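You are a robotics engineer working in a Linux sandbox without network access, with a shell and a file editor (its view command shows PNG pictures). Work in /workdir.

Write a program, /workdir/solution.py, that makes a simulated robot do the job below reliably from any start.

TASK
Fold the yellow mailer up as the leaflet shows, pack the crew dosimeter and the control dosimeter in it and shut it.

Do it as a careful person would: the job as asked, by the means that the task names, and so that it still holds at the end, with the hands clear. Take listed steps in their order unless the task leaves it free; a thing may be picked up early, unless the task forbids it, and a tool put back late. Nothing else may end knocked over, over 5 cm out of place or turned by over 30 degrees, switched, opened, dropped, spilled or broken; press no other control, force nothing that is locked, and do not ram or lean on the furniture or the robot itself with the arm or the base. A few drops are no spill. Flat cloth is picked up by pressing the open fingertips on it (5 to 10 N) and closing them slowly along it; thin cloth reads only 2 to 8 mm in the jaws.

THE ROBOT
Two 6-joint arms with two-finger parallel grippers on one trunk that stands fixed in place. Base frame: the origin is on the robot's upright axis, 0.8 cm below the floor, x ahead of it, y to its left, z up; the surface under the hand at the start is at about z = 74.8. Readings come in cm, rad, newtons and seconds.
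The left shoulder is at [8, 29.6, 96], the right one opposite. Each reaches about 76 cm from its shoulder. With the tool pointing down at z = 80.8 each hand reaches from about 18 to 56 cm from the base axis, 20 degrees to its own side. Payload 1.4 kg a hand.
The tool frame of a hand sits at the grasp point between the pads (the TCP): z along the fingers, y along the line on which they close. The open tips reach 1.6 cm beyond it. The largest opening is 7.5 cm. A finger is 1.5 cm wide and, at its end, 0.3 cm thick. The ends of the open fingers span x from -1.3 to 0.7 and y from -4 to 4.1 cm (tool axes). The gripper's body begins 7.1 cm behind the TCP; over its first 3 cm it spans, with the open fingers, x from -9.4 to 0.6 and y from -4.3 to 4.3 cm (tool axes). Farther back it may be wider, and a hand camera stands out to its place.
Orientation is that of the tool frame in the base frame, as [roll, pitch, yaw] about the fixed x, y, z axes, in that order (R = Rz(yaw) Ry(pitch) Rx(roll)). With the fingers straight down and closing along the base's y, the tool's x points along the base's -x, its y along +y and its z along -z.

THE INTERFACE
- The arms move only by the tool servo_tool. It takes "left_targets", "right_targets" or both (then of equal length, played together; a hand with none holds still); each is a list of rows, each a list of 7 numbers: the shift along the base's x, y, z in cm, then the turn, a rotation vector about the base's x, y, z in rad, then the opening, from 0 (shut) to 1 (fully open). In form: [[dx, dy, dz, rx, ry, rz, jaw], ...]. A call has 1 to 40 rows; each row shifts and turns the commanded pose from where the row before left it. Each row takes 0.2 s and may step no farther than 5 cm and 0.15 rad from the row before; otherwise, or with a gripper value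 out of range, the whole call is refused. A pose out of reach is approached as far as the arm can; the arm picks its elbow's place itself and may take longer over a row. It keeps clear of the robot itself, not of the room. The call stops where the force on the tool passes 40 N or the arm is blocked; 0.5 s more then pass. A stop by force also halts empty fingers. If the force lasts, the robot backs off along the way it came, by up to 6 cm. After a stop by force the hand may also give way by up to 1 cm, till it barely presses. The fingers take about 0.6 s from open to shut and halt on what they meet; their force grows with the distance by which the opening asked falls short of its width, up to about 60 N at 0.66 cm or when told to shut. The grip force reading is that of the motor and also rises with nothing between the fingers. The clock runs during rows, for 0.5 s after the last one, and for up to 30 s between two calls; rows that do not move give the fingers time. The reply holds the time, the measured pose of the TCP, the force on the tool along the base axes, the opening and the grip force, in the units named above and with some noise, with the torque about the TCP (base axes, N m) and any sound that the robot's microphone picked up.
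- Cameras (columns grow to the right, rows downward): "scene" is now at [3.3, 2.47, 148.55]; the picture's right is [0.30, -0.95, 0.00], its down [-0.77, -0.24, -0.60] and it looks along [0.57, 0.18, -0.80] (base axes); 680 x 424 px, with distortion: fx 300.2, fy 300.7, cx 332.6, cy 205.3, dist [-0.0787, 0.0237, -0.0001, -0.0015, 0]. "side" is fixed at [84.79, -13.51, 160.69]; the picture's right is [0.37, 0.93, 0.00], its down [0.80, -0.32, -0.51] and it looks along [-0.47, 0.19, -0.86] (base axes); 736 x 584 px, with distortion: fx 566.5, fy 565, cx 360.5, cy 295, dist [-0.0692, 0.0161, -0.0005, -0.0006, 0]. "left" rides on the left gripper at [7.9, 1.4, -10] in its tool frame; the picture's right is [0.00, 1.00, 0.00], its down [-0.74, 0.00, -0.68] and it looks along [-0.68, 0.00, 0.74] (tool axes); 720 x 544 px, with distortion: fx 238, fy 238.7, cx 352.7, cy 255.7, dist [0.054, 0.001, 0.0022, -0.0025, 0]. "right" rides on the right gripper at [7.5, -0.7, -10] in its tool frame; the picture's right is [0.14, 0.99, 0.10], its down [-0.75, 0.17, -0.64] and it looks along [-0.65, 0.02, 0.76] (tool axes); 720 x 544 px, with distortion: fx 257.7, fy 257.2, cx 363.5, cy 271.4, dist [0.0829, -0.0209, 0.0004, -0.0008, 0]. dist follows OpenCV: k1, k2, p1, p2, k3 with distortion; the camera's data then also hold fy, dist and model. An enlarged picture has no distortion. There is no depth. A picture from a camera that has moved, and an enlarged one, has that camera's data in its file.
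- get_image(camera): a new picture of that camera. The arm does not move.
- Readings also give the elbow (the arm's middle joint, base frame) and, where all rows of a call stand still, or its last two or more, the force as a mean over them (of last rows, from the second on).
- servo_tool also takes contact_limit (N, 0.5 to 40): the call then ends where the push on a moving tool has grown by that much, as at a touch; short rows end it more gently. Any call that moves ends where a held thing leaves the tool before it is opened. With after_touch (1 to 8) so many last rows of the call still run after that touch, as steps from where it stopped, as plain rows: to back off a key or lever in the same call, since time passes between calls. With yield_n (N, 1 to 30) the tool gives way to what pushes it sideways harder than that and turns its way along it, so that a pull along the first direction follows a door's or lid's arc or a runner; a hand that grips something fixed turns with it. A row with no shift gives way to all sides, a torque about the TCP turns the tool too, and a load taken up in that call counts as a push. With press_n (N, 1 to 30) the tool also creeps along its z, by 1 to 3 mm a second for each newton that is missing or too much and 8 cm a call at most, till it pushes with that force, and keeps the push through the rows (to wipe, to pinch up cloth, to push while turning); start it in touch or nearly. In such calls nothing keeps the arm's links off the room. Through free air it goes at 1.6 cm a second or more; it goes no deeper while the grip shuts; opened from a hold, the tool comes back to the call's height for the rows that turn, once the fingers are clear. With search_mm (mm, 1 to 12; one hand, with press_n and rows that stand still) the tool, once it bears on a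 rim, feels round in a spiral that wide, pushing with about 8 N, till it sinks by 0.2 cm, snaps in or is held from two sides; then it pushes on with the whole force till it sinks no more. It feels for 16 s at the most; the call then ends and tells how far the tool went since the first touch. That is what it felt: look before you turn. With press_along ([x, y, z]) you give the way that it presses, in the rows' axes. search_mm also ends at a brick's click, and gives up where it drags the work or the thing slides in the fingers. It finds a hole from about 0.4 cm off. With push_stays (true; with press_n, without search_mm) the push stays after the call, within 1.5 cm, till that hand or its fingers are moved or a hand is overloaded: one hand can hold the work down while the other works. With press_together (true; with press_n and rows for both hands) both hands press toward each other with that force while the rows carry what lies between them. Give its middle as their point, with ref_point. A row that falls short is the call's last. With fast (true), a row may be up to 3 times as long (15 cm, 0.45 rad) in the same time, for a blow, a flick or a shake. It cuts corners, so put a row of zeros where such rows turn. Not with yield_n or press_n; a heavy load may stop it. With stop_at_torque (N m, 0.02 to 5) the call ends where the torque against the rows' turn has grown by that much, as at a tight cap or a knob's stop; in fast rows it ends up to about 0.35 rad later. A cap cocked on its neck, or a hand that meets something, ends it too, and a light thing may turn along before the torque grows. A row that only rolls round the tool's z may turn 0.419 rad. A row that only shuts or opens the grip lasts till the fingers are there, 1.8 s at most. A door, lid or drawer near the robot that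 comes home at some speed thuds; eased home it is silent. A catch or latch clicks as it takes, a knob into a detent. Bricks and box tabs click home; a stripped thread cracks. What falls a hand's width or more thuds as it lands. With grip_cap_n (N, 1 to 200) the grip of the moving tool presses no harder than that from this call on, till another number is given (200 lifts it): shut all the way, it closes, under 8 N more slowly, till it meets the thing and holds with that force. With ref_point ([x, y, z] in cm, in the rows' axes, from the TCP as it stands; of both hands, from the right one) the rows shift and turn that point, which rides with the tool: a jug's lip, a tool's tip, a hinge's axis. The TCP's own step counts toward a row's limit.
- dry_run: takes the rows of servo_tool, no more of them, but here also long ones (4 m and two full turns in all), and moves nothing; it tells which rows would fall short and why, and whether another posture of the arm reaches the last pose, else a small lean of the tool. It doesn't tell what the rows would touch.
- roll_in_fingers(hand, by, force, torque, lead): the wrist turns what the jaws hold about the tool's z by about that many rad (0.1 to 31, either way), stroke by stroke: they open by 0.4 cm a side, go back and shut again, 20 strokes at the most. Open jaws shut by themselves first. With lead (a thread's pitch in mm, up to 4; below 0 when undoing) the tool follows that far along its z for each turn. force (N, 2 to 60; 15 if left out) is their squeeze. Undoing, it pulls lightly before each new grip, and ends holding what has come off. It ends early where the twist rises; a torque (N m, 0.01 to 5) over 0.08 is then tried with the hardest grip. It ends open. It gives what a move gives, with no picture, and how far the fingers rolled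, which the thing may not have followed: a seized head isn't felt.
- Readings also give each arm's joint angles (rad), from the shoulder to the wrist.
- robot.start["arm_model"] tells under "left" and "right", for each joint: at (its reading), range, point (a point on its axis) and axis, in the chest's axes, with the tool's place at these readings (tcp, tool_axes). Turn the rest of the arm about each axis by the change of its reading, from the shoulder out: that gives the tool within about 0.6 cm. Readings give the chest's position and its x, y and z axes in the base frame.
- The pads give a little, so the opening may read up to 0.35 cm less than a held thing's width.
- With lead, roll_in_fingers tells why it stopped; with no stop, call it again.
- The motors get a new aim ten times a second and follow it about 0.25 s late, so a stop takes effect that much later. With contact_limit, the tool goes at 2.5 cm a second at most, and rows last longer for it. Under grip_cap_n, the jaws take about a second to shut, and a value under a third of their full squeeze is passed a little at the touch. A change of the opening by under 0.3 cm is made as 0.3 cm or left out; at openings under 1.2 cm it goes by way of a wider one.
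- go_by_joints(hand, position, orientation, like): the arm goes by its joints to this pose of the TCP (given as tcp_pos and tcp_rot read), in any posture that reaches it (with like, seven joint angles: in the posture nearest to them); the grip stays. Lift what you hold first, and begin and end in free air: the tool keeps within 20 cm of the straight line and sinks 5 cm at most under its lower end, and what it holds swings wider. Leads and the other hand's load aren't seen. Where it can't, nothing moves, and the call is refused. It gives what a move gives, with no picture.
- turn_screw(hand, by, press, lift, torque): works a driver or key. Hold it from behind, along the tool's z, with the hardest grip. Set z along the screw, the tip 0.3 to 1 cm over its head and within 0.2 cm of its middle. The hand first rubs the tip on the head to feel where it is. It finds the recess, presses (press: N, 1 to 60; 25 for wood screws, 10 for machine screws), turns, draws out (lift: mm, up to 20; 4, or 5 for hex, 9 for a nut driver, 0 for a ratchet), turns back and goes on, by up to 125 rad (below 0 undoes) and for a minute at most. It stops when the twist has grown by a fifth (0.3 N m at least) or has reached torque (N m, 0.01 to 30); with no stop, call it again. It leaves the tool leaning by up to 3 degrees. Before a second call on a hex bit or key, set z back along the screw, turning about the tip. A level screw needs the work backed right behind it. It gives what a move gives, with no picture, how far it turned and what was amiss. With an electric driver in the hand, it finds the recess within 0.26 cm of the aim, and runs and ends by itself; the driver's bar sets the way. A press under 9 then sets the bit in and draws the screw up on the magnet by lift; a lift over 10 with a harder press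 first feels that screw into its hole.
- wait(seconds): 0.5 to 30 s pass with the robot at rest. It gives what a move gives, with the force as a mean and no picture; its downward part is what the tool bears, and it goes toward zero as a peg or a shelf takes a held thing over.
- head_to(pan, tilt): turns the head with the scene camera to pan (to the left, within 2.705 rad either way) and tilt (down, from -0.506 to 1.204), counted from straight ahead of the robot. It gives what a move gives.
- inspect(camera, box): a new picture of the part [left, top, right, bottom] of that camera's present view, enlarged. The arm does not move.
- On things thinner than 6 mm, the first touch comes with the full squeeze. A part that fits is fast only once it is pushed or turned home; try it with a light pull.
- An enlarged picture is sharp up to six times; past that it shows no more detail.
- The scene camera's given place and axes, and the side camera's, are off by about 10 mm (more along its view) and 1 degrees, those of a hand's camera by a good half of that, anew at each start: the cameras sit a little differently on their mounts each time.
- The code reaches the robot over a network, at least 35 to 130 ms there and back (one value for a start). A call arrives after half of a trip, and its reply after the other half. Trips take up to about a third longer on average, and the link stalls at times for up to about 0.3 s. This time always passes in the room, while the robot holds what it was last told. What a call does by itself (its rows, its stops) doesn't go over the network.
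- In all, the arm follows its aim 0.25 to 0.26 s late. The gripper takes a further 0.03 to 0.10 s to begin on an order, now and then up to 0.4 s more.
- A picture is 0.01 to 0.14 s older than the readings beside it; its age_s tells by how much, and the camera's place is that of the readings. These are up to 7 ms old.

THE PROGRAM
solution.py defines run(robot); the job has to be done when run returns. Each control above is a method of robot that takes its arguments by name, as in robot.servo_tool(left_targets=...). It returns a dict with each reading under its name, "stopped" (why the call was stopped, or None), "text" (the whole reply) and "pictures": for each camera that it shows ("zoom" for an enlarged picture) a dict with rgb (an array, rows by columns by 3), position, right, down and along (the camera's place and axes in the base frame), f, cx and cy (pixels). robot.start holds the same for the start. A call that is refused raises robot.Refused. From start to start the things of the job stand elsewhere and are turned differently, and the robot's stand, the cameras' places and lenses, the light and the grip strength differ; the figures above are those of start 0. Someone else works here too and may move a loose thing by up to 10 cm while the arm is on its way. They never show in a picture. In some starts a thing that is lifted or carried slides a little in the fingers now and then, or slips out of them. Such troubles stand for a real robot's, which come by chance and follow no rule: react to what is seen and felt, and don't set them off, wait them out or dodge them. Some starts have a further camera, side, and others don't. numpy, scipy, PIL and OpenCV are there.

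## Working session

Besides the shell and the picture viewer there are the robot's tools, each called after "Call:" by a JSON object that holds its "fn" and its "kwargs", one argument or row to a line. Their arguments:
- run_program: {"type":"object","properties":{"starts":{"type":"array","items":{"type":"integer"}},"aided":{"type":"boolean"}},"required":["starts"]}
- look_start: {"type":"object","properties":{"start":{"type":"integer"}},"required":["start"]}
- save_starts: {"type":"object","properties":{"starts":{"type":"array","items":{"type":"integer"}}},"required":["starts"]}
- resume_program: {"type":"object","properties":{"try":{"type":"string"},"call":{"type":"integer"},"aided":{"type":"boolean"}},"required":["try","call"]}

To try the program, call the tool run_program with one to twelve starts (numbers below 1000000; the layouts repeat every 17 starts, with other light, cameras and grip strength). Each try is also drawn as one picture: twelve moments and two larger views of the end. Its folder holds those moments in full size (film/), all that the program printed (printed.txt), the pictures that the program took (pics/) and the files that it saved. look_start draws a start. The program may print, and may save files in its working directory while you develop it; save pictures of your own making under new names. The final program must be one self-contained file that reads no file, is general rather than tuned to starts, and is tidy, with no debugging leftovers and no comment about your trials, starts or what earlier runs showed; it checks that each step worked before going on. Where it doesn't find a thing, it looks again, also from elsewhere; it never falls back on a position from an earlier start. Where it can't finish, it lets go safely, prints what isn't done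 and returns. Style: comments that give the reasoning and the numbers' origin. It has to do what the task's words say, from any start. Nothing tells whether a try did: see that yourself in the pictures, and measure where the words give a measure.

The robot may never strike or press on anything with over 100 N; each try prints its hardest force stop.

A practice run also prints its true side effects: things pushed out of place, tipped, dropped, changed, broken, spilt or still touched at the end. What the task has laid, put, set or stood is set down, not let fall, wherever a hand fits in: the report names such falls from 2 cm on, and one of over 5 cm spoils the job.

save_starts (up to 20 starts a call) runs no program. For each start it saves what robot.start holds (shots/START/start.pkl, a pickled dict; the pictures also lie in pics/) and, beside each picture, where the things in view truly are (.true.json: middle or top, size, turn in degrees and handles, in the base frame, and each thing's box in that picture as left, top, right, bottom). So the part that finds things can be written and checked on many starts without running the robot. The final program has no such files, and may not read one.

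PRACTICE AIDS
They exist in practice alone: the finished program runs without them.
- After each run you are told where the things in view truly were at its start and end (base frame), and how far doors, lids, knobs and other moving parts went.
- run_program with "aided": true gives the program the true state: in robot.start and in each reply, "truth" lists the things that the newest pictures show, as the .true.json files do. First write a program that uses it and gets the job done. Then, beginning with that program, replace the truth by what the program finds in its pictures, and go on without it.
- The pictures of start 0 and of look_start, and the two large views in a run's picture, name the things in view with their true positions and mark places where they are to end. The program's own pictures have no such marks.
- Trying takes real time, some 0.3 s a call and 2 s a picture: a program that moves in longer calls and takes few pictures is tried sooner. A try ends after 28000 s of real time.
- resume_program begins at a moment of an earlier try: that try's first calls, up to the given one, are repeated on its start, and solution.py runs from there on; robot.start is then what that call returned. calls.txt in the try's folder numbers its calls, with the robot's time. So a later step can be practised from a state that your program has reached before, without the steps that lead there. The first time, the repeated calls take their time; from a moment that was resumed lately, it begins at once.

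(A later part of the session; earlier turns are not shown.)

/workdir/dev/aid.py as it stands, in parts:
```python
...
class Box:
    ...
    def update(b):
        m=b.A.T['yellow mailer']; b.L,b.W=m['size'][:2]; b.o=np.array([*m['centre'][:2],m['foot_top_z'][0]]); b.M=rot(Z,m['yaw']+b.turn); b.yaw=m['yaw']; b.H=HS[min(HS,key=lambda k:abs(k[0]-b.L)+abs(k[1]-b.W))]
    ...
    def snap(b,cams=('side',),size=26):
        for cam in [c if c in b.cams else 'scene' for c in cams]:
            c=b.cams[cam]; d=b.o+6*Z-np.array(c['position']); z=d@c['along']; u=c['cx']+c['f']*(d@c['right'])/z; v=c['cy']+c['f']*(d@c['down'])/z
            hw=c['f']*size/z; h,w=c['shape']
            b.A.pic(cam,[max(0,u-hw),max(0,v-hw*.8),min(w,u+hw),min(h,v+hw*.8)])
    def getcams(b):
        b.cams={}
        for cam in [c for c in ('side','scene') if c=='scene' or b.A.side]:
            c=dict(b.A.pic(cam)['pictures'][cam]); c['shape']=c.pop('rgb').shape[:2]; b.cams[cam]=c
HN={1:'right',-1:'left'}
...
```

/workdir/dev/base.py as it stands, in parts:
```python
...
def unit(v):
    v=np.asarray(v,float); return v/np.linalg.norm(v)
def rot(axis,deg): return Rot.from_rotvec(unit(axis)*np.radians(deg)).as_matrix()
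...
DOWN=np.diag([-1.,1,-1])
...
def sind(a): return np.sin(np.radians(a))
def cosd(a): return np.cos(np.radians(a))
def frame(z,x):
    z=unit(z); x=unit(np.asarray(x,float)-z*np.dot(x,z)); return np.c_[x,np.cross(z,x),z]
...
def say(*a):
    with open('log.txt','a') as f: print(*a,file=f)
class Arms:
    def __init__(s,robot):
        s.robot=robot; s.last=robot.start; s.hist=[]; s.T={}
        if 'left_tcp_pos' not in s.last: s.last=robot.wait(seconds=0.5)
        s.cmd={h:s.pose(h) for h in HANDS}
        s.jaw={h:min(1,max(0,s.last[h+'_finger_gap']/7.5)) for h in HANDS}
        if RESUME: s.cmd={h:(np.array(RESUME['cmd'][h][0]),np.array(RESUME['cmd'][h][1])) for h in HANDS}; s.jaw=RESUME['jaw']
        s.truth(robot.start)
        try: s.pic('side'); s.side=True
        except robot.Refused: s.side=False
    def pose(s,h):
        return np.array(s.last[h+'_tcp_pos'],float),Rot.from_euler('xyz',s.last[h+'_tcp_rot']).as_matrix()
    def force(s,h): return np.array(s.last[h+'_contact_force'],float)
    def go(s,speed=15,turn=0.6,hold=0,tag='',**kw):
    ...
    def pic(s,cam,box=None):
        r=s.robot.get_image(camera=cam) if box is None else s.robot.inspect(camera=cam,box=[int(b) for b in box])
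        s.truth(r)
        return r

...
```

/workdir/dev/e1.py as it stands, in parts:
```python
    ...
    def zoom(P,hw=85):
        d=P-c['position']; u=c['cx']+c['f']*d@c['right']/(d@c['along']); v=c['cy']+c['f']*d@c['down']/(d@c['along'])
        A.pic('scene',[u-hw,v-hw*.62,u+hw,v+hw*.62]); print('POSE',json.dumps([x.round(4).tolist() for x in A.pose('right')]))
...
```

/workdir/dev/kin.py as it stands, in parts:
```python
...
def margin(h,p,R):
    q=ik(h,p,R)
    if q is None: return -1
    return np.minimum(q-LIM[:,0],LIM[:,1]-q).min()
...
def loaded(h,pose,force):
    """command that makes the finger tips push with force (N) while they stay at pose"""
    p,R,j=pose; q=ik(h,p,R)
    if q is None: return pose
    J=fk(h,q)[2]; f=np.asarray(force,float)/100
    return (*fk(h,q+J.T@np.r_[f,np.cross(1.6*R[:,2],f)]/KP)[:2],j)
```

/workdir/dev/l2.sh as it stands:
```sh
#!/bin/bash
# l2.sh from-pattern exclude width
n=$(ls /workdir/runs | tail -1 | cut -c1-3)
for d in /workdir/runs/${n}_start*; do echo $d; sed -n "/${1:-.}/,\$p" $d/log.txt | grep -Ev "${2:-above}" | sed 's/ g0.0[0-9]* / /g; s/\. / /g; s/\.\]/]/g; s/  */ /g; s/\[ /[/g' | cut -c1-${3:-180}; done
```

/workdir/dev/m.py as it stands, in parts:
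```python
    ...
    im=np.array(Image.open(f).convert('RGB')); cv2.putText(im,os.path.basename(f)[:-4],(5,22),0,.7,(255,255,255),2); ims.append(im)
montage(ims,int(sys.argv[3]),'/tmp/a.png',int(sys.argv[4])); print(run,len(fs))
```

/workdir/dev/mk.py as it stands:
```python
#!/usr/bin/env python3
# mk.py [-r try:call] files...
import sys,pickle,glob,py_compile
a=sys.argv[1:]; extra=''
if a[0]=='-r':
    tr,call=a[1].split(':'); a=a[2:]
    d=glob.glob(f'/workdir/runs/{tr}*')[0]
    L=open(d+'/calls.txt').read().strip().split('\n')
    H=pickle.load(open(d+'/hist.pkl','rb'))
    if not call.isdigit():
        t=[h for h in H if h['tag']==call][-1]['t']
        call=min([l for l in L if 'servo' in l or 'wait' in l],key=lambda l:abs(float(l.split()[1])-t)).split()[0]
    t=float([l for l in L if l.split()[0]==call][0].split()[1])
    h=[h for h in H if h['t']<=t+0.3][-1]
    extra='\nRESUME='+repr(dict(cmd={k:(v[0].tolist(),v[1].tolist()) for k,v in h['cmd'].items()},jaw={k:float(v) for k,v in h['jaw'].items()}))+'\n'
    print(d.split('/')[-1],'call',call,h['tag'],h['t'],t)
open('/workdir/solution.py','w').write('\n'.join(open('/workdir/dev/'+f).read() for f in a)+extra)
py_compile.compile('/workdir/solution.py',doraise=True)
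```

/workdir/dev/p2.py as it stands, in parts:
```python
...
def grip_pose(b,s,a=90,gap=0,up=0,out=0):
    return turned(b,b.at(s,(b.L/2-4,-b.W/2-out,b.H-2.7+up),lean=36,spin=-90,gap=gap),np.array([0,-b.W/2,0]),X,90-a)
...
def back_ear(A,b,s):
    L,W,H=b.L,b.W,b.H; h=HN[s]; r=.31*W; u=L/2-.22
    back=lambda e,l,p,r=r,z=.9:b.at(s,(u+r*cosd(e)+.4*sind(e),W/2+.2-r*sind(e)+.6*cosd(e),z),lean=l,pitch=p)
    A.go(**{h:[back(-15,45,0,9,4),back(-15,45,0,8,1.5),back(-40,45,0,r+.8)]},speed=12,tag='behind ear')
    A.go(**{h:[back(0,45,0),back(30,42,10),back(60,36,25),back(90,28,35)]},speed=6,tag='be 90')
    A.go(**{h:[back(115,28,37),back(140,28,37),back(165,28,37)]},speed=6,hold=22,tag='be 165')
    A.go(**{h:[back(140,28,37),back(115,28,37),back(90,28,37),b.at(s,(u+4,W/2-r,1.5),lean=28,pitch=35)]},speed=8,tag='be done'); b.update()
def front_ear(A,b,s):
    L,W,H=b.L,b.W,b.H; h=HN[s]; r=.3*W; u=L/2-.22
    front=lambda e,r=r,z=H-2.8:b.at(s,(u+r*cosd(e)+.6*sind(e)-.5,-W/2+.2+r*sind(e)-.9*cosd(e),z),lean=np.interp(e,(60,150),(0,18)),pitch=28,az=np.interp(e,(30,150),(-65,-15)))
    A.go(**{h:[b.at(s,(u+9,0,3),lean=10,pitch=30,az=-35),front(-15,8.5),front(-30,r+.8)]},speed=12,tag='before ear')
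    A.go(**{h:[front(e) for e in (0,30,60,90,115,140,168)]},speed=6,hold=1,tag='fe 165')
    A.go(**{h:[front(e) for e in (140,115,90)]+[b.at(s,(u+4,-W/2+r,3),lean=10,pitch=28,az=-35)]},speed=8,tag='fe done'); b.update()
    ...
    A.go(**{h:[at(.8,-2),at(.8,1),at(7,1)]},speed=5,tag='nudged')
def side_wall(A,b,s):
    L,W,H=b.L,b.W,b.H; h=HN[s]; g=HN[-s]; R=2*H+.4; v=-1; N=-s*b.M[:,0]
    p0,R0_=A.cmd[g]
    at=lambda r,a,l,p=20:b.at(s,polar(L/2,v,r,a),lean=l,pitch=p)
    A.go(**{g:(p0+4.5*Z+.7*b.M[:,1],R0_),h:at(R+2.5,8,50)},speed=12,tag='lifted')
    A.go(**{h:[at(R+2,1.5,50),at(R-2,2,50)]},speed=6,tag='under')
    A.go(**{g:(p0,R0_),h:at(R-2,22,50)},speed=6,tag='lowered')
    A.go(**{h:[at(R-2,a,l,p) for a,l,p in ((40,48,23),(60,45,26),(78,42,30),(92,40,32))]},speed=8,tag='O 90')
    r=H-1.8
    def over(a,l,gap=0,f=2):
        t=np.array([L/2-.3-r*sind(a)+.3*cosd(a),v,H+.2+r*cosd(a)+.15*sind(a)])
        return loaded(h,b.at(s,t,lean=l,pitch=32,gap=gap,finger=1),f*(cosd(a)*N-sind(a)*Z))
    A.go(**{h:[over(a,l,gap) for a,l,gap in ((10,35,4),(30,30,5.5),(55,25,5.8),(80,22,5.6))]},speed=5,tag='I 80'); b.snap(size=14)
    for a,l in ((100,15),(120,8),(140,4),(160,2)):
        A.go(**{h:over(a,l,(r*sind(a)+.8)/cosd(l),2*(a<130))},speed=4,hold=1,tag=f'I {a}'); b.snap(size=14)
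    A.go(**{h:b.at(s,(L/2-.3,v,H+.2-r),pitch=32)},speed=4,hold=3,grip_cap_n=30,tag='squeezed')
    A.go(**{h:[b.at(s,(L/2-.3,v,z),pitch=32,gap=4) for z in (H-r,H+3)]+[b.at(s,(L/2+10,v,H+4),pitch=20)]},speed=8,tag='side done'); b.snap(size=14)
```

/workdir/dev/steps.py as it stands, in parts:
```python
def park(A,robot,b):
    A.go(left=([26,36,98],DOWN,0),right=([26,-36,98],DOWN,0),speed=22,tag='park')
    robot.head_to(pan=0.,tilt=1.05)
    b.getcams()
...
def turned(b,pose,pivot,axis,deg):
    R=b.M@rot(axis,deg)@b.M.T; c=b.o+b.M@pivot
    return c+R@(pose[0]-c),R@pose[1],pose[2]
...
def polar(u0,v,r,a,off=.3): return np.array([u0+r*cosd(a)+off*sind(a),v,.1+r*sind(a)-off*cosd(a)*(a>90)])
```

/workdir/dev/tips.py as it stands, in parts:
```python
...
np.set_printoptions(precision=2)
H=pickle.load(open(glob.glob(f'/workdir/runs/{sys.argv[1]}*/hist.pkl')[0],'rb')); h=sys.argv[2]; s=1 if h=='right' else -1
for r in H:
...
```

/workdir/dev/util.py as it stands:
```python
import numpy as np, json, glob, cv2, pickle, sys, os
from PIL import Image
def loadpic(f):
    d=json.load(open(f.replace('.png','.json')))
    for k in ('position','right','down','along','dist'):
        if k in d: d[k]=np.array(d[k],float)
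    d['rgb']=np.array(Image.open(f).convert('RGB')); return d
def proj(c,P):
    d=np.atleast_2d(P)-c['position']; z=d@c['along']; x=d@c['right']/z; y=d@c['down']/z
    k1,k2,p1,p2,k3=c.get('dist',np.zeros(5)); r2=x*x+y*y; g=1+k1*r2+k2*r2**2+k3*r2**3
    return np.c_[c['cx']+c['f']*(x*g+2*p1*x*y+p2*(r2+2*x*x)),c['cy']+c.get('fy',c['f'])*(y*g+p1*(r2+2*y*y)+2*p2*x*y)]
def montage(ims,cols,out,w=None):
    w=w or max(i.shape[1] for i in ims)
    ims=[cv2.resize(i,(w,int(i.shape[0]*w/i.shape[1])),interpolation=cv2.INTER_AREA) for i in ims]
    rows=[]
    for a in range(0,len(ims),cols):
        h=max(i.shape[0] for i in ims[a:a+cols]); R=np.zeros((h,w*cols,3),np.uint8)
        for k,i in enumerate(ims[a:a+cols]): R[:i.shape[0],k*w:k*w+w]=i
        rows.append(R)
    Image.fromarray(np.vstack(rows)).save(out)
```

```bash
cd /workdir/dev
python3 - <<'E'
s=open('p2.py').read()
i=s.index('def side_wall')
s=s[:i]+'''def side_wall(A,b,s,first=True):
    L,W,H=b.L,b.W,b.H; h=HN[s]; g=HN[-s]; R=2*H+.4; v=-1; N=-s*b.M[:,0]
    p0,R0_=A.cmd[g]
    at=lambda r,a,l,p=20:b.at(s,polar(L/2,v,r,a),lean=l,pitch=p)
    up=(p0+4.5*Z+.7*b.M[:,1],R0_) if first else turned(b,(p0+Z,R0_,0),np.array([-s*L/2,0,0]),Y,-s*9)
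    A.go(**{g:up,h:at(R+2.5,8,50)},speed=12,tag='lifted')
    A.go(**{h:[at(R+2,1.5,50),at(R-2,2,50)]},speed=6,tag='under')
    A.go(**{g:(p0,R0_),h:at(R-2,22,50)},speed=6,tag='lowered')
    A.go(**{h:[at(R-2,a,l,p) for a,l,p in ((40,48,23),(60,45,26),(78,42,30),(92,40,32))]},speed=8,tag='O 90')
    r=H-1.8
    def over(a,l,gap=0,f=2,dz=0):
        t=np.array([L/2-.3-r*sind(a)+.3*cosd(a),v,H+.2+r*cosd(a)+.15*sind(a)+dz])
        return loaded(h,b.at(s,t,lean=l,pitch=32,gap=gap,finger=1),f*(cosd(a)*N-sind(a)*Z))
    A.go(**{h:[over(a,l,gap) for a,l,gap in ((10,35,4),(30,30,5.5),(55,25,5.8),(80,22,5.6))]},speed=5,tag='I 80')
    A.go(**{h:[over(a,l,(r*sind(a)+.8)/cosd(l),2*(a<130)) for a,l in ((100,15),(120,8),(140,4))]},speed=4,tag=f'I 140')
    A.go(**{h:over(160,2,r*sind(160)+.8,0,.7)},speed=4,tag=f'I 160')
    p=b.at(s,(L/2-.3,v,H+1-r),pitch=32)
    A.go(**{h:p},speed=4,hold=8,grip_cap_n=4,tag='squeezed')
    A.go(**{h:loaded(h,p,-10*Z)},speed=4,hold=3,grip_cap_n=3,tag='seated')
    A.go(**{h:(A.pose(h)[0],p[1])},speed=5,tag='eased')
'''
open('p2.py','w').write(s)
E
cat > e12.py <<'E'
def main(robot):
    A=Arms(robot); A.pic('scene'); b=Box(A); b.getcams(); s=1; h='right'; g='left'
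    L,W,H=b.L,b.W,b.H
    p=b.at(-s,(L/2-.3,-1,2),pitch=32)
    A.go(**{g:loaded(g,(A.pose(g)[0],p[1],0),-2*Z)},hold=3,grip_cap_n=25,tag='holder')
    A.go(**{h:[grip_pose(b,s,88,4),grip_pose(b,s,88,4,6),b.at(s,(L/2+9,-2,H+5),lean=40,spin=-40),b.at(s,(L/2+10,W/2,H+2),lean=45)]},speed=12,tag='let go')
    b.update()
    back_ear(A,b,s); front_ear(A,b,s); side_wall(A,b,s,False)
    A.go(**{HN[s]:[b.at(s,(L/2-.3,-1,z),pitch=32,gap=3) for z in (2.2,H+3)]+[b.at(s,(L/2+12,-6,H+8),pitch=10,lean=20)] for s in (1,-1)},speed=8,tag='sides done'); b.snap(size=20)
E
./mk.py -r 047_start4:'press 3 8' base.py kin.py aid.py steps.py p1.py p2.py e12.py
```

```text
047_start4 call 95 press 3 8 207.1 207.1
```

Call:
{"fn": "resume_program", "kwargs": {
  "try": "047_start4",
  "call": 95,
  "aided": true
}}

```text
start 4: the program ran to its end; ended at 240 s after 15 calls; force stops 1, the hardest at 40 N; side effects: cm box left side is still touched; cm box left inner is still touched; picture: runs/048_start4/film.png
truly, at the start (base frame, cm): yellow mailer middle [34.5, 8.2, 73.1], turned 167.0 degrees; crew dosimeter middle [39.2, 33.5, 74.0], turned 178.0 degrees; yellow mailer inside top [34.4, 7.7, 73.2], turned 167.0 degrees; control dosimeter middle [24.7, -35.6, 74.0], turned 143.0 degrees; yellow mailer lid middle [30.3, -9.6, 73.1], turned to 0.0 degrees (shut 90.0, open 0.0); yellow mailer left lid wing middle [39.1, -12.0, 73.1], turned to 0.0 degrees (shut 90.0, open 0.0); yellow mailer back wall middle [32.4, -0.8, 73.1], turned to -0.0 degrees (shut 90.0, open 0.0); yellow mailer tuck flap middle [28.3, -18.1, 73.1], turned to -0.0 degrees (shut 90.0, open 0.0); yellow mailer right lid wing middle [21.3, -7.8, 73.1], turned to 0.0 degrees (shut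 90.0, open 0.0); yellow mailer left back ear middle [42.5, -3.0, 73.1], turned to 0.0 degrees (shut 90.0, open 0.0); yellow mailer right back ear middle [22.3, 1.8, 73.1], turned to 0.0 degrees (shut 90.0, open 0.0); yellow mailer left outer wall middle [44.8, 5.7, 73.1], turned to 0.0 degrees (shut 90.0, open 0.0); yellow mailer left wall top middle [47.8, 5.0, 73.1], turned to 0.0 degrees (shut 90.0, open 0.0); yellow mailer right outer wall middle [24.1, 10.6, 73.1], turned to -0.0 degrees (shut 90.0, open 0.0); yellow mailer left inner wall middle [50.8, 4.3, 73.1], turned to 0.0 degrees (shut 90.0, open 0.0); yellow mailer right wall top middle [21.1, 11.3, 73.1], turned to -0.0 degrees (shut 90.0, open 0.0)
truly, at the end (base frame, cm): yellow mailer middle [38.8, 0.1, 74.3], turned -92.0 degrees; crew dosimeter middle [39.2, 33.5, 74.0], turned 178.0 degrees; yellow mailer inside top [39.3, 0.1, 74.4], turned -92.0 degrees; control dosimeter middle [24.7, -35.6, 74.0], turned 143.0 degrees; yellow mailer left front ear middle [35.5, 8.1, 76.2], turned to 89.6 degrees (shut 90.0, open 0.0); yellow mailer left inner wall middle [39.1, 7.8, 76.3], turned to 92.1 degrees (shut 90.0, open 0.0); yellow mailer left outer wall middle [39.2, 8.3, 76.2], turned to 89.6 degrees (shut 90.0, open 0.0); yellow mailer left wall top middle [39.2, 8.4, 79.0], turned to 88.4 degrees (shut 90.0, open 0.0); yellow mailer right inner wall middle [38.4, -16.5, 76.0], turned to -1.5 degrees (shut 90.0, open 0.0); yellow mailer right wall top middle [38.5, -13.5, 75.9], turned to -1.4 degrees (shut 90.0, open 0.0); yellow mailer front wall middle [32.5, 0.7, 77.2], turned to 89.1 degrees (shut 90.0, open 0.0); yellow mailer right outer wall middle [38.5, -10.4, 75.5], turned to -1.1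 degrees (shut 90.0, open 0.0); yellow mailer back wall middle [45.4, 0.3, 76.9], turned to 88.3 degrees (shut 90.0, open 0.0); yellow mailer right back ear middle [42.9, -8.8, 78.0], turned to 52.7 degrees (shut 90.0, open 0.0); yellow mailer left lid wing middle [46.3, 10.5, 85.1], turned to 0.1 degrees (shut 90.0, open 0.0); yellow mailer right front ear middle [35.1, -7.1, 78.0], turned to 85.9 degrees (shut 90.0, open 0.0)
truly, parts that move: yellow mailer lid turns from 90 (shut) to 0 (open) degrees: 0 at the start, 0 to 0 on the way, 0 at the end; yellow mailer left lid wing turns from 90 (shut) to 0 (open) degrees: 0 at the start, 0 to 0.1 on the way, 0.1 at the end; yellow mailer back wall turns from 90 (shut) to 0 (open) degrees: -0 at the start, -0 to 88.3 on the way, 88.3 at the end; yellow mailer tuck flap turns from 90 (shut) to 0 (open) degrees: -0 at the start, -0 to -0 on the way, -0 at the end; yellow mailer right lid wing turns from 90 (shut) to 0 (open) degrees: 0 at the start, 0 to 9 on the way, 9 at the end; yellow mailer left back ear turns from 90 (shut) to 0 (open) degrees: 0 at the start, 0 to 90 on the way, 89.6 at the end; yellow mailer right back ear turns from 90 (shut) to 0 (open) degrees: 0 at the start, -1.5 to 93.1 on the way, 52.7 at the end; yellow mailer left outer wall turns from 90 (shut) to 0 (open) degrees: 0 at the start, 0 to 90.4 on the way, 89.6 at the end
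HALT under ['stops so far: 1, the hardest at 40 N', 'stopped in row 6 (right hand): the force on the tool passed its limit at 40 N (the readings are from after the stop); the commanded pose is now the measured one']
```

```bash
cd /workdir/dev; ./l2.sh . above 240 | sed 's/ l[fb]e=[0-9]*//g; s/ l[OTI]=[0-9]*//g'
```

```text
/workdir/runs/048_start4
209.0 holder | l e[0.8 -0.4 0.7] F[-0 0 3] g0.59 :: [40.0, -0.5, 73.1] -90/0 F=88 B=87
213.3 let go | r e[-0.2 -0 0.2] F[-2 1 1] :: [40.0, -0.5, 73.1] -90/0 F=88 B=87
215.3 behind ear | r e[-0.1 -0.1 0.3] F[-1 0 0] :: [40.0, -0.5, 73.1] -90/0 F=88 B=87
218.1 be 90 | r e[1.6 -1.1 1 ] F[2 -6 1] :: [39.9, -0.3, 73.4] -91/2 F=88 rbe=61 rO=-6 rT=2 rI=2 rW=9
224.2 be 165 | r e[0.3 -1.1 0.7] F[-2 -4 4] :: [41.0, 1.0, 73.2] -86/0 F=88 B=88 rbe=93
226.6 be done | r e[0.1 0.2 0.2] F[-1 0 -0] :: [40.4, 0.3, 73.1] -89/0 F=88 B=88 rbe=53
230.0 before ear | r e[-0.3 -0.1 0.1] F[-0 -2 1] :: [40.3, 0.3, 73.1] -89/0 F=88 B=88
233.8 fe 165 | r e[0.3 -0.3 0.1] F[2 1 -0] :: [40.3, 0.3, 73.1] -89/0 F=89 B=88 rfe=168 rbe=53
236.1 fe done | r e[-0.2 -0.2 -0.1] F[-0 0 -0] :: [40.3, 0.3, 73.1] -89/0 F=89 B=88 rfe=86 rbe=53
238.4 lifted | l e[0.1 0 -0.1] F[-0 -0 -1] g0.59 | r e[-0.2 -0.1 0.2] F[0 1 1] :: [38.9, 0.1, 74.3] -92/7 F=89 B=88 rbe=53
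240.2 under | r e[0 0 0] F[1 0 -1] stops so far: 1, the hardest at 40 N stopped in row 6 (right hand): the force on the tool passed its limit at 40 N (the reading :: [38.8, 0.1, 74.3] -92/7 F=89 B=88 rbe=53
```

```bash
cd /workdir/dev
cat > e13.py <<'E'
def main(robot):
    A=Arms(robot); b=Box(A); park(A,robot,b); robot.head_to(pan=.2,tilt=.95); b.getcams()
    c=np.array(b.cams['scene']['position'])
    p=np.array([38,-8,95.]); d=unit(p+10*Y-c); d[1]=0; d=unit(d)
    for x,j in ((np.cross(Y,d),0),(-d,0),(-d,1)):
        R=frame(-Y+.0*X,x); say(R,margin('left',p,R))
        A.go(left=(p,R,j),hold=3,tag='show')
        b.o=p+13*Y-6*Z; b.snap(cams=('scene',),size=22)
E
./mk.py base.py kin.py aid.py steps.py e13.py
```

```text
(no output)
```

Call:
{"fn": "run_program", "kwargs": {
  "starts": [3],
  "aided": true
}}

```text
start 3: the program ran to its end; ended at 12 s after 11 calls; force stops 0; side effects: none; picture: runs/049_start3/film.png
truly, at the start (base frame, cm): yellow mailer middle [50.0, 9.0, 74.8], turned 88.0 degrees; crew dosimeter middle [52.1, 33.3, 75.6], turned -22.0 degrees; yellow mailer inside top [49.6, 9.0, 74.9], turned 88.0 degrees; control dosimeter middle [45.7, -19.1, 75.6], turned 24.0 degrees; yellow mailer right lid wing middle [33.9, 19.7, 74.8], turned to 0.0 degrees (shut 90.0, open 0.0); yellow mailer right back ear middle [42.4, 20.7, 74.8], turned to 0.0 degrees (shut 90.0, open 0.0); yellow mailer right inner wall middle [50.6, 25.9, 74.8], turned to 0.0 degrees (shut 90.0, open 0.0); yellow mailer right wall top middle [50.5, 23.3, 74.8], turned to 0.0 degrees (shut 90.0, open 0.0); yellow mailer right outer wall middle [50.4, 20.6, 74.8], turned to -0.0 degrees (shut 90.0, open 0.0); yellow mailer tuck flap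 middle [26.0, 9.9, 74.8], turned to -0.0 degrees (shut 90.0, open 0.0)
truly, at the end (base frame, cm): yellow mailer middle [50.0, 9.0, 74.8], turned 88.0 degrees; crew dosimeter middle [52.1, 33.3, 75.6], turned -22.0 degrees; yellow mailer inside top [49.6, 9.0, 74.9], turned 88.0 degrees; control dosimeter middle [45.7, -19.1, 75.6], turned 24.0 degrees; yellow mailer left back ear middle [41.6, -2.1, 74.8], turned to 0.0 degrees (shut 90.0, open 0.0); yellow mailer left lid wing middle [33.2, -0.5, 74.8], turned to 0.0 degrees (shut 90.0, open 0.0); yellow mailer left inner wall middle [49.4, -7.9, 74.8], turned to 0.0 degrees (shut 90.0, open 0.0); yellow mailer left wall top middle [49.5, -5.2, 74.8], turned to 0.0 degrees (shut 90.0, open 0.0); yellow mailer left outer wall middle [49.6, -2.6, 74.8], turned to -0.0 degrees (shut 90.0, open 0.0); yellow mailer back wall middle [41.8, 9.3, 74.8], turned to -0.0 degrees (shut 90.0, open 0.0); yellow mailer lid middle [33.8, 9.6, 74.8], turned to -0.0 degrees (shut 90.0, open 0.0); yellow mailer left front ear middle [57.7, -2.7, 74.8], turned to -0.0 degrees (shut 90.0, open 0.0); yellow mailer tuck flap middle [26.0, 9.9, 74.8], turned to -0.0 degrees (shut 90.0, open 0.0); yellow mailer front wall middle [58.2, 8.7, 74.8], turned to 0.0 degrees (shut 90.0, open 0.0); yellow mailer right lid wing middle [33.9, 19.7, 74.8], turned to 0.0 degrees (shut 90.0, open 0.0); yellow mailer right back ear middle [42.4, 20.7, 74.8], turned to 0.0 degrees (shut 90.0, open 0.0)
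truly, parts that move: yellow mailer right lid wing turns from 90 (shut) to 0 (open) degrees: 0 at the start, 0 to 0 on the way, 0 at the end; yellow mailer right back ear turns from 90 (shut) to 0 (open) degrees: 0 at the start, 0 to 0 on the way, 0 at the end; yellow mailer right inner wall turns from 90 (shut) to 0 (open) degrees: 0 at the start, 0 to 0 on the way, 0 at the end; yellow mailer right wall top turns from 90 (shut) to 0 (open) degrees: 0 at the start, 0 to 0 on the way, 0 at the end; yellow mailer right outer wall turns from 90 (shut) to 0 (open) degrees: -0 at the start, -0 to -0 on the way, -0 at the end; yellow mailer tuck flap turns from 90 (shut) to 0 (open) degrees: -0 at the start, -0 to -0 on the way, -0 at the end; yellow mailer lid turns from 90 (shut) to 0 (open) degrees: -0 at the start, -0 to -0 on the way, -0 at the end; yellow mailer back wall turns from 90 (shut) to 0 (open) degrees: -0 at the start, -0 to -0 on the way, -0 at the end
IK! show left 13 14 -0.5076204739782013 [ 0.6  0.8  2.1 -1.3  0.6  2.6]
HALT show ['left hand out of reach, approached as far as the arm can: row 11 (row 11: joint 6 at its end (1 is at the shoulder); short by 0.0 cm and 0.14 rad)']
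```

```bash
cd /workdir/dev; cat > /tmp/h.py <<'E'
import sys; sys.path.insert(0,'/workdir/dev')
from util import *
from scipy.spatial.transform import Rotation as Rot
d=sorted(glob.glob('/workdir/runs/049*'))[0]
H=[h for h in pickle.load(open(d+'/hist.pkl','rb')) if h['tag']=='show']
out=[]
for k,(h,f) in enumerate(zip(H,sorted(glob.glob(d+'/pics/*zoom.png')))):
    c=loadpic(f); p=np.array(h['left_tcp_pos']); R=Rot.from_euler('xyz',h['left_tcp_rot']).as_matrix()
    zz,xx=np.meshgrid(np.arange(-30,4,.05),np.arange(-14,14,.05))
    P=p+zz.reshape(-1,1)*R[:,2]+xx.reshape(-1,1)*R[:,0 if k==0 else 1]+(0 if k==0 else -3*R[:,0])
    uv=proj(c,P).reshape(*zz.shape,2).astype('f4'); im=cv2.remap(c['rgb'],uv[...,0],uv[...,1],1); im=(255*(im/255.)**.6).astype('u1')
    for z in range(-30,4,2): cv2.line(im,((z+30)*20,0),((z+30)*20,560),(255,0,0) if z%10==0 else (120,160,255),1); cv2.putText(im,str(z),((z+30)*20,12),0,.4,(0,0,0))
    for x in range(-14,14,2): cv2.line(im,(0,(x+14)*20),(680,(x+14)*20),(255,0,0) if x%10==0 else (120,160,255),1); cv2.putText(im,str(x),(655,(x+14)*20),0,.4,(0,0,0))
    out.append(im)
montage(out,3,'/tmp/a.png')
E
python3 /tmp/h.py
```

```text
(no output)
```

View /tmp/a.png

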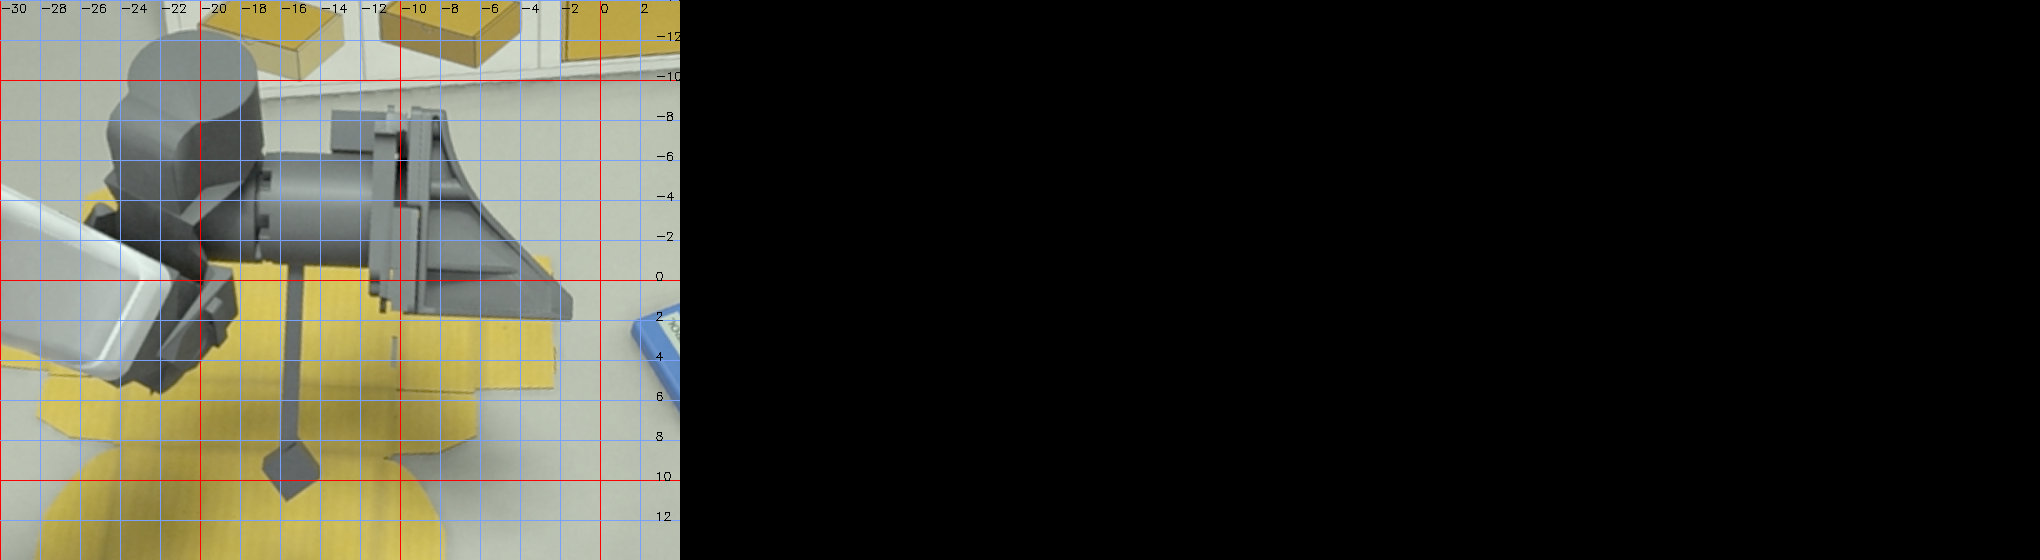

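```bash
cd /workdir/dev
ls ../shots/0 ../shots/0/pics ../runs/015_start0 ../runs/015_start0/pics; python3 -c "
import json
T=json.load(open('../shots/0/pics/000_scene.true.json'))
print(type(T)); 
for t in (T if isinstance(T,list) else T['things'])[:7]: print(t)
"; cat rect.py; cat ../runs/015_start0/pics/004_zoom.json
```

```text
../runs/015_start0:
calls.txt
film
film.png
pics
printed.txt
solution.py
truth.json

../runs/015_start0/pics:
000_left.json
000_left.png
000_right.json
000_right.png
000_scene.json
000_scene.png
000_side.json
000_side.png
003_scene.json
003_scene.png
004_zoom.json
004_zoom.png

../shots/0:
pics
start.pkl

../shots/0/pics:
000_left.json
000_left.png
000_left.true.json
000_right.json
000_right.png
000_right.true.json
000_scene.json
000_scene.png
000_scene.true.json
000_side.json
000_side.png
000_side.true.json
<class 'dict'>
{'name': 'yellow mailer', 'centre': [38.9, 10.6, 74.9], 'size': [18.8, 11.8, 0.2], 'yaw': -24.0, 'tilt': 0, 'foot_top_z': [74.8, 75.0], 'box': [299, 229, 367, 304]}
{'name': 'crew dosimeter', 'centre': [29.8, 34.0, 75.7], 'size': [8.0, 4.5, 1.8], 'yaw': -125.0, 'tilt': 0, 'foot_top_z': [74.8, 76.6], 'box': [229, 252, 259, 284]}
{'name': 'yellow mailer inside', 'top': [39.1, 11.0, 75.0], 'size': [14.9, 9.2], 'yaw': -24.0}
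{'name': 'control dosimeter', 'centre': [36.5, -17.2, 75.7], 'size': [8.0, 4.5, 1.8], 'yaw': 42.0, 'tilt': 0, 'foot_top_z': [74.8, 76.6], 'box': [427, 283, 461, 320]}
{'name': 'yellow mailer left back ear', 'centre': [31.5, 22.9, 74.9], 'handles': [[29.4, 23.5, 74.9]], 'moves': 'turns', 'axis': [0.41, 0.91, 0.0], 'pivot': [33.9, 22.0, 74.9], 'now': 0.0, 'shut_open': [90.0, 0.0], 'box': [275, 263, 298, 288]}
{'name': 'yellow mailer left lid wing', 'centre': [36.2, 30.3, 74.9], 'handles': [[35.4, 32.1, 74.9]], 'moves': 'turns', 'axis': [0.41, 0.91, 0.0], 'pivot': [37.8, 29.2, 74.9], 'now': 0.0, 'shut_open': [90.0, 0.0], 'box': [252, 237, 286, 263]}
{'name': 'yellow mailer left outer wall', 'centre': [28.0, 15.5, 74.9], 'moves': 'turns', 'axis': [0.41, 0.91, 0.0], 'pivot': [30.3, 14.5, 74.9], 'now': -0.0, 'shut_open': [90.0, 0.0], 'box': [284, 275, 333, 321]}
import sys; sys.path.insert(0,'/workdir/dev')
from util import *
from scipy.spatial.transform import Rotation as Rot
ims=[]
for s in (2,0,3,12):
    d=f'/workdir/runs/015_start{s}/'
    c=loadpic(d+'pics/004_zoom.png'); T=json.load(open(d+'truth.json')); m=T['yellow mailer']
    M=Rot.from_euler('z',m['yaw'],degrees=True).as_matrix(); o=np.array(m['centre'])
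    k=20
    xs=np.arange(-23,23,1/k); ys=np.arange(32,-14,-1/k)
    gx,gy=np.meshgrid(xs,ys); P=o+np.c_[gx.ravel(),gy.ravel(),0*gx.ravel()+0.1]@M.T
    uv=proj(c,P).astype(np.float32)
    im=cv2.remap(c['rgb'],uv[:,0].reshape(gx.shape),uv[:,1].reshape(gx.shape),cv2.INTER_CUBIC)
    ims.append(im); print(s,m)
    for n,t in T.items():
        if 'pivot' in t: print('   ',n,(M.T@(np.array(t['pivot'])-o)).round(2),(M.T@(np.array(t['centre'])-o)).round(2))
montage(ims,2,'/tmp/a.png')
{"position": [2.34, 2.84, 147.73], "right": [0.3785, -0.9256, 0.0], "down": [-0.7969, -0.3259, -0.5087], "along": [0.4708, 0.1925, -0.861], "f": 733.0, "cx": 340.7, "cy": 202.3, "age_s": 0.033}
```

```bash
cd /workdir/dev; cat > e13.py <<'E'
def main(robot):
    A=Arms(robot); b=Box(A)
    PK={'left':([24,48,96],DOWN,0),'right':([24,-48,96],DOWN,0)}
    A.go(**PK,speed=22)
    c=b.o+6*b.M[:,1]; robot.head_to(pan=0.,tilt=1.05); b.getcams(); o=b.o.copy(); b.o=c-6*Z; b.snap(cams=('scene',),size=32); b.o=o
    A.go(**PK,tag='t'); json.dump(A.T,open('truth.json','w'))
    rng=np.random.default_rng(1); D=[]
    def shot(h,tag):
        r=robot.get_image(camera=h); D.append(dict(h=h,tag=tag,cam={k:v for k,v in r['pictures'][h].items() if k!='rgb'},cmd=A.cmd[h],**{k:v for k,v in r.items() if k not in('pictures','truth')},last={k:v for k,v in A.last.items() if k not in('pictures','truth')}))
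        pickle.dump(D,open('shots.pkl','wb'))
    for s in (-1,1):
        h=HN[s]; n=0
        while n<22:
            R=rot(X,s*rng.uniform(-10,60))@rot(Y,-rng.uniform(-10,37))@DOWN@rot(Z,s*rng.uniform(-90,30))
            p=c+[rng.uniform(-8,6),-s*rng.uniform(-4,18),rng.uniform(8,20)]
            p0,R0_=A.cmd[h]; rv=Rot.from_matrix(R@R0_.T).as_rotvec()
            if min(margin(h,p0+(p-p0)*t,Rot.from_rotvec(rv*t).as_matrix()@R0_) for t in np.linspace(.1,1,10))<.08: continue
            cam=p+R@[8,0,-10]; al=R@[-.68,0,.74]
            if cam[0]<22 or unit(c-cam)@al<cosd(42): continue
            A.go(**{h:(p,R,(0,1,.5)[n%3])},speed=22,turn=.7,hold=3,tag='pose'); shot(h,'free'); n+=1
        for l in (0,40):
            R=rot(X,s*l)@rot(Y,10)@DOWN; p=c+[-4,-s*3,0]-1.6*R[:,2]
            A.go(**{h:(p+9*Z,R,0)},hold=3,tag='pose')
            for d in (X,-X,Y,-Y,Z,-Z):
                A.go(**{h:[(p+8*Z+3*d,R,0),(p+8*Z,R,0)]},hold=3,speed=8,tag='pose'); shot(h,'back')
            for z in (3,2,1,.5,0):
                A.go(**{h:(p+z*Z,R,0)},hold=2,speed=3,tag=f'z {z}')
                if A.force(h)[2]>8: break
            shot(h,'low')
            A.go(**{h:(p+9*Z,R,0)},tag='pose')
        A.go(**{h:PK[h]},speed=22)
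E
./mk.py base.py kin.py aid.py steps.py e13.py
```

```text
(no output)
```

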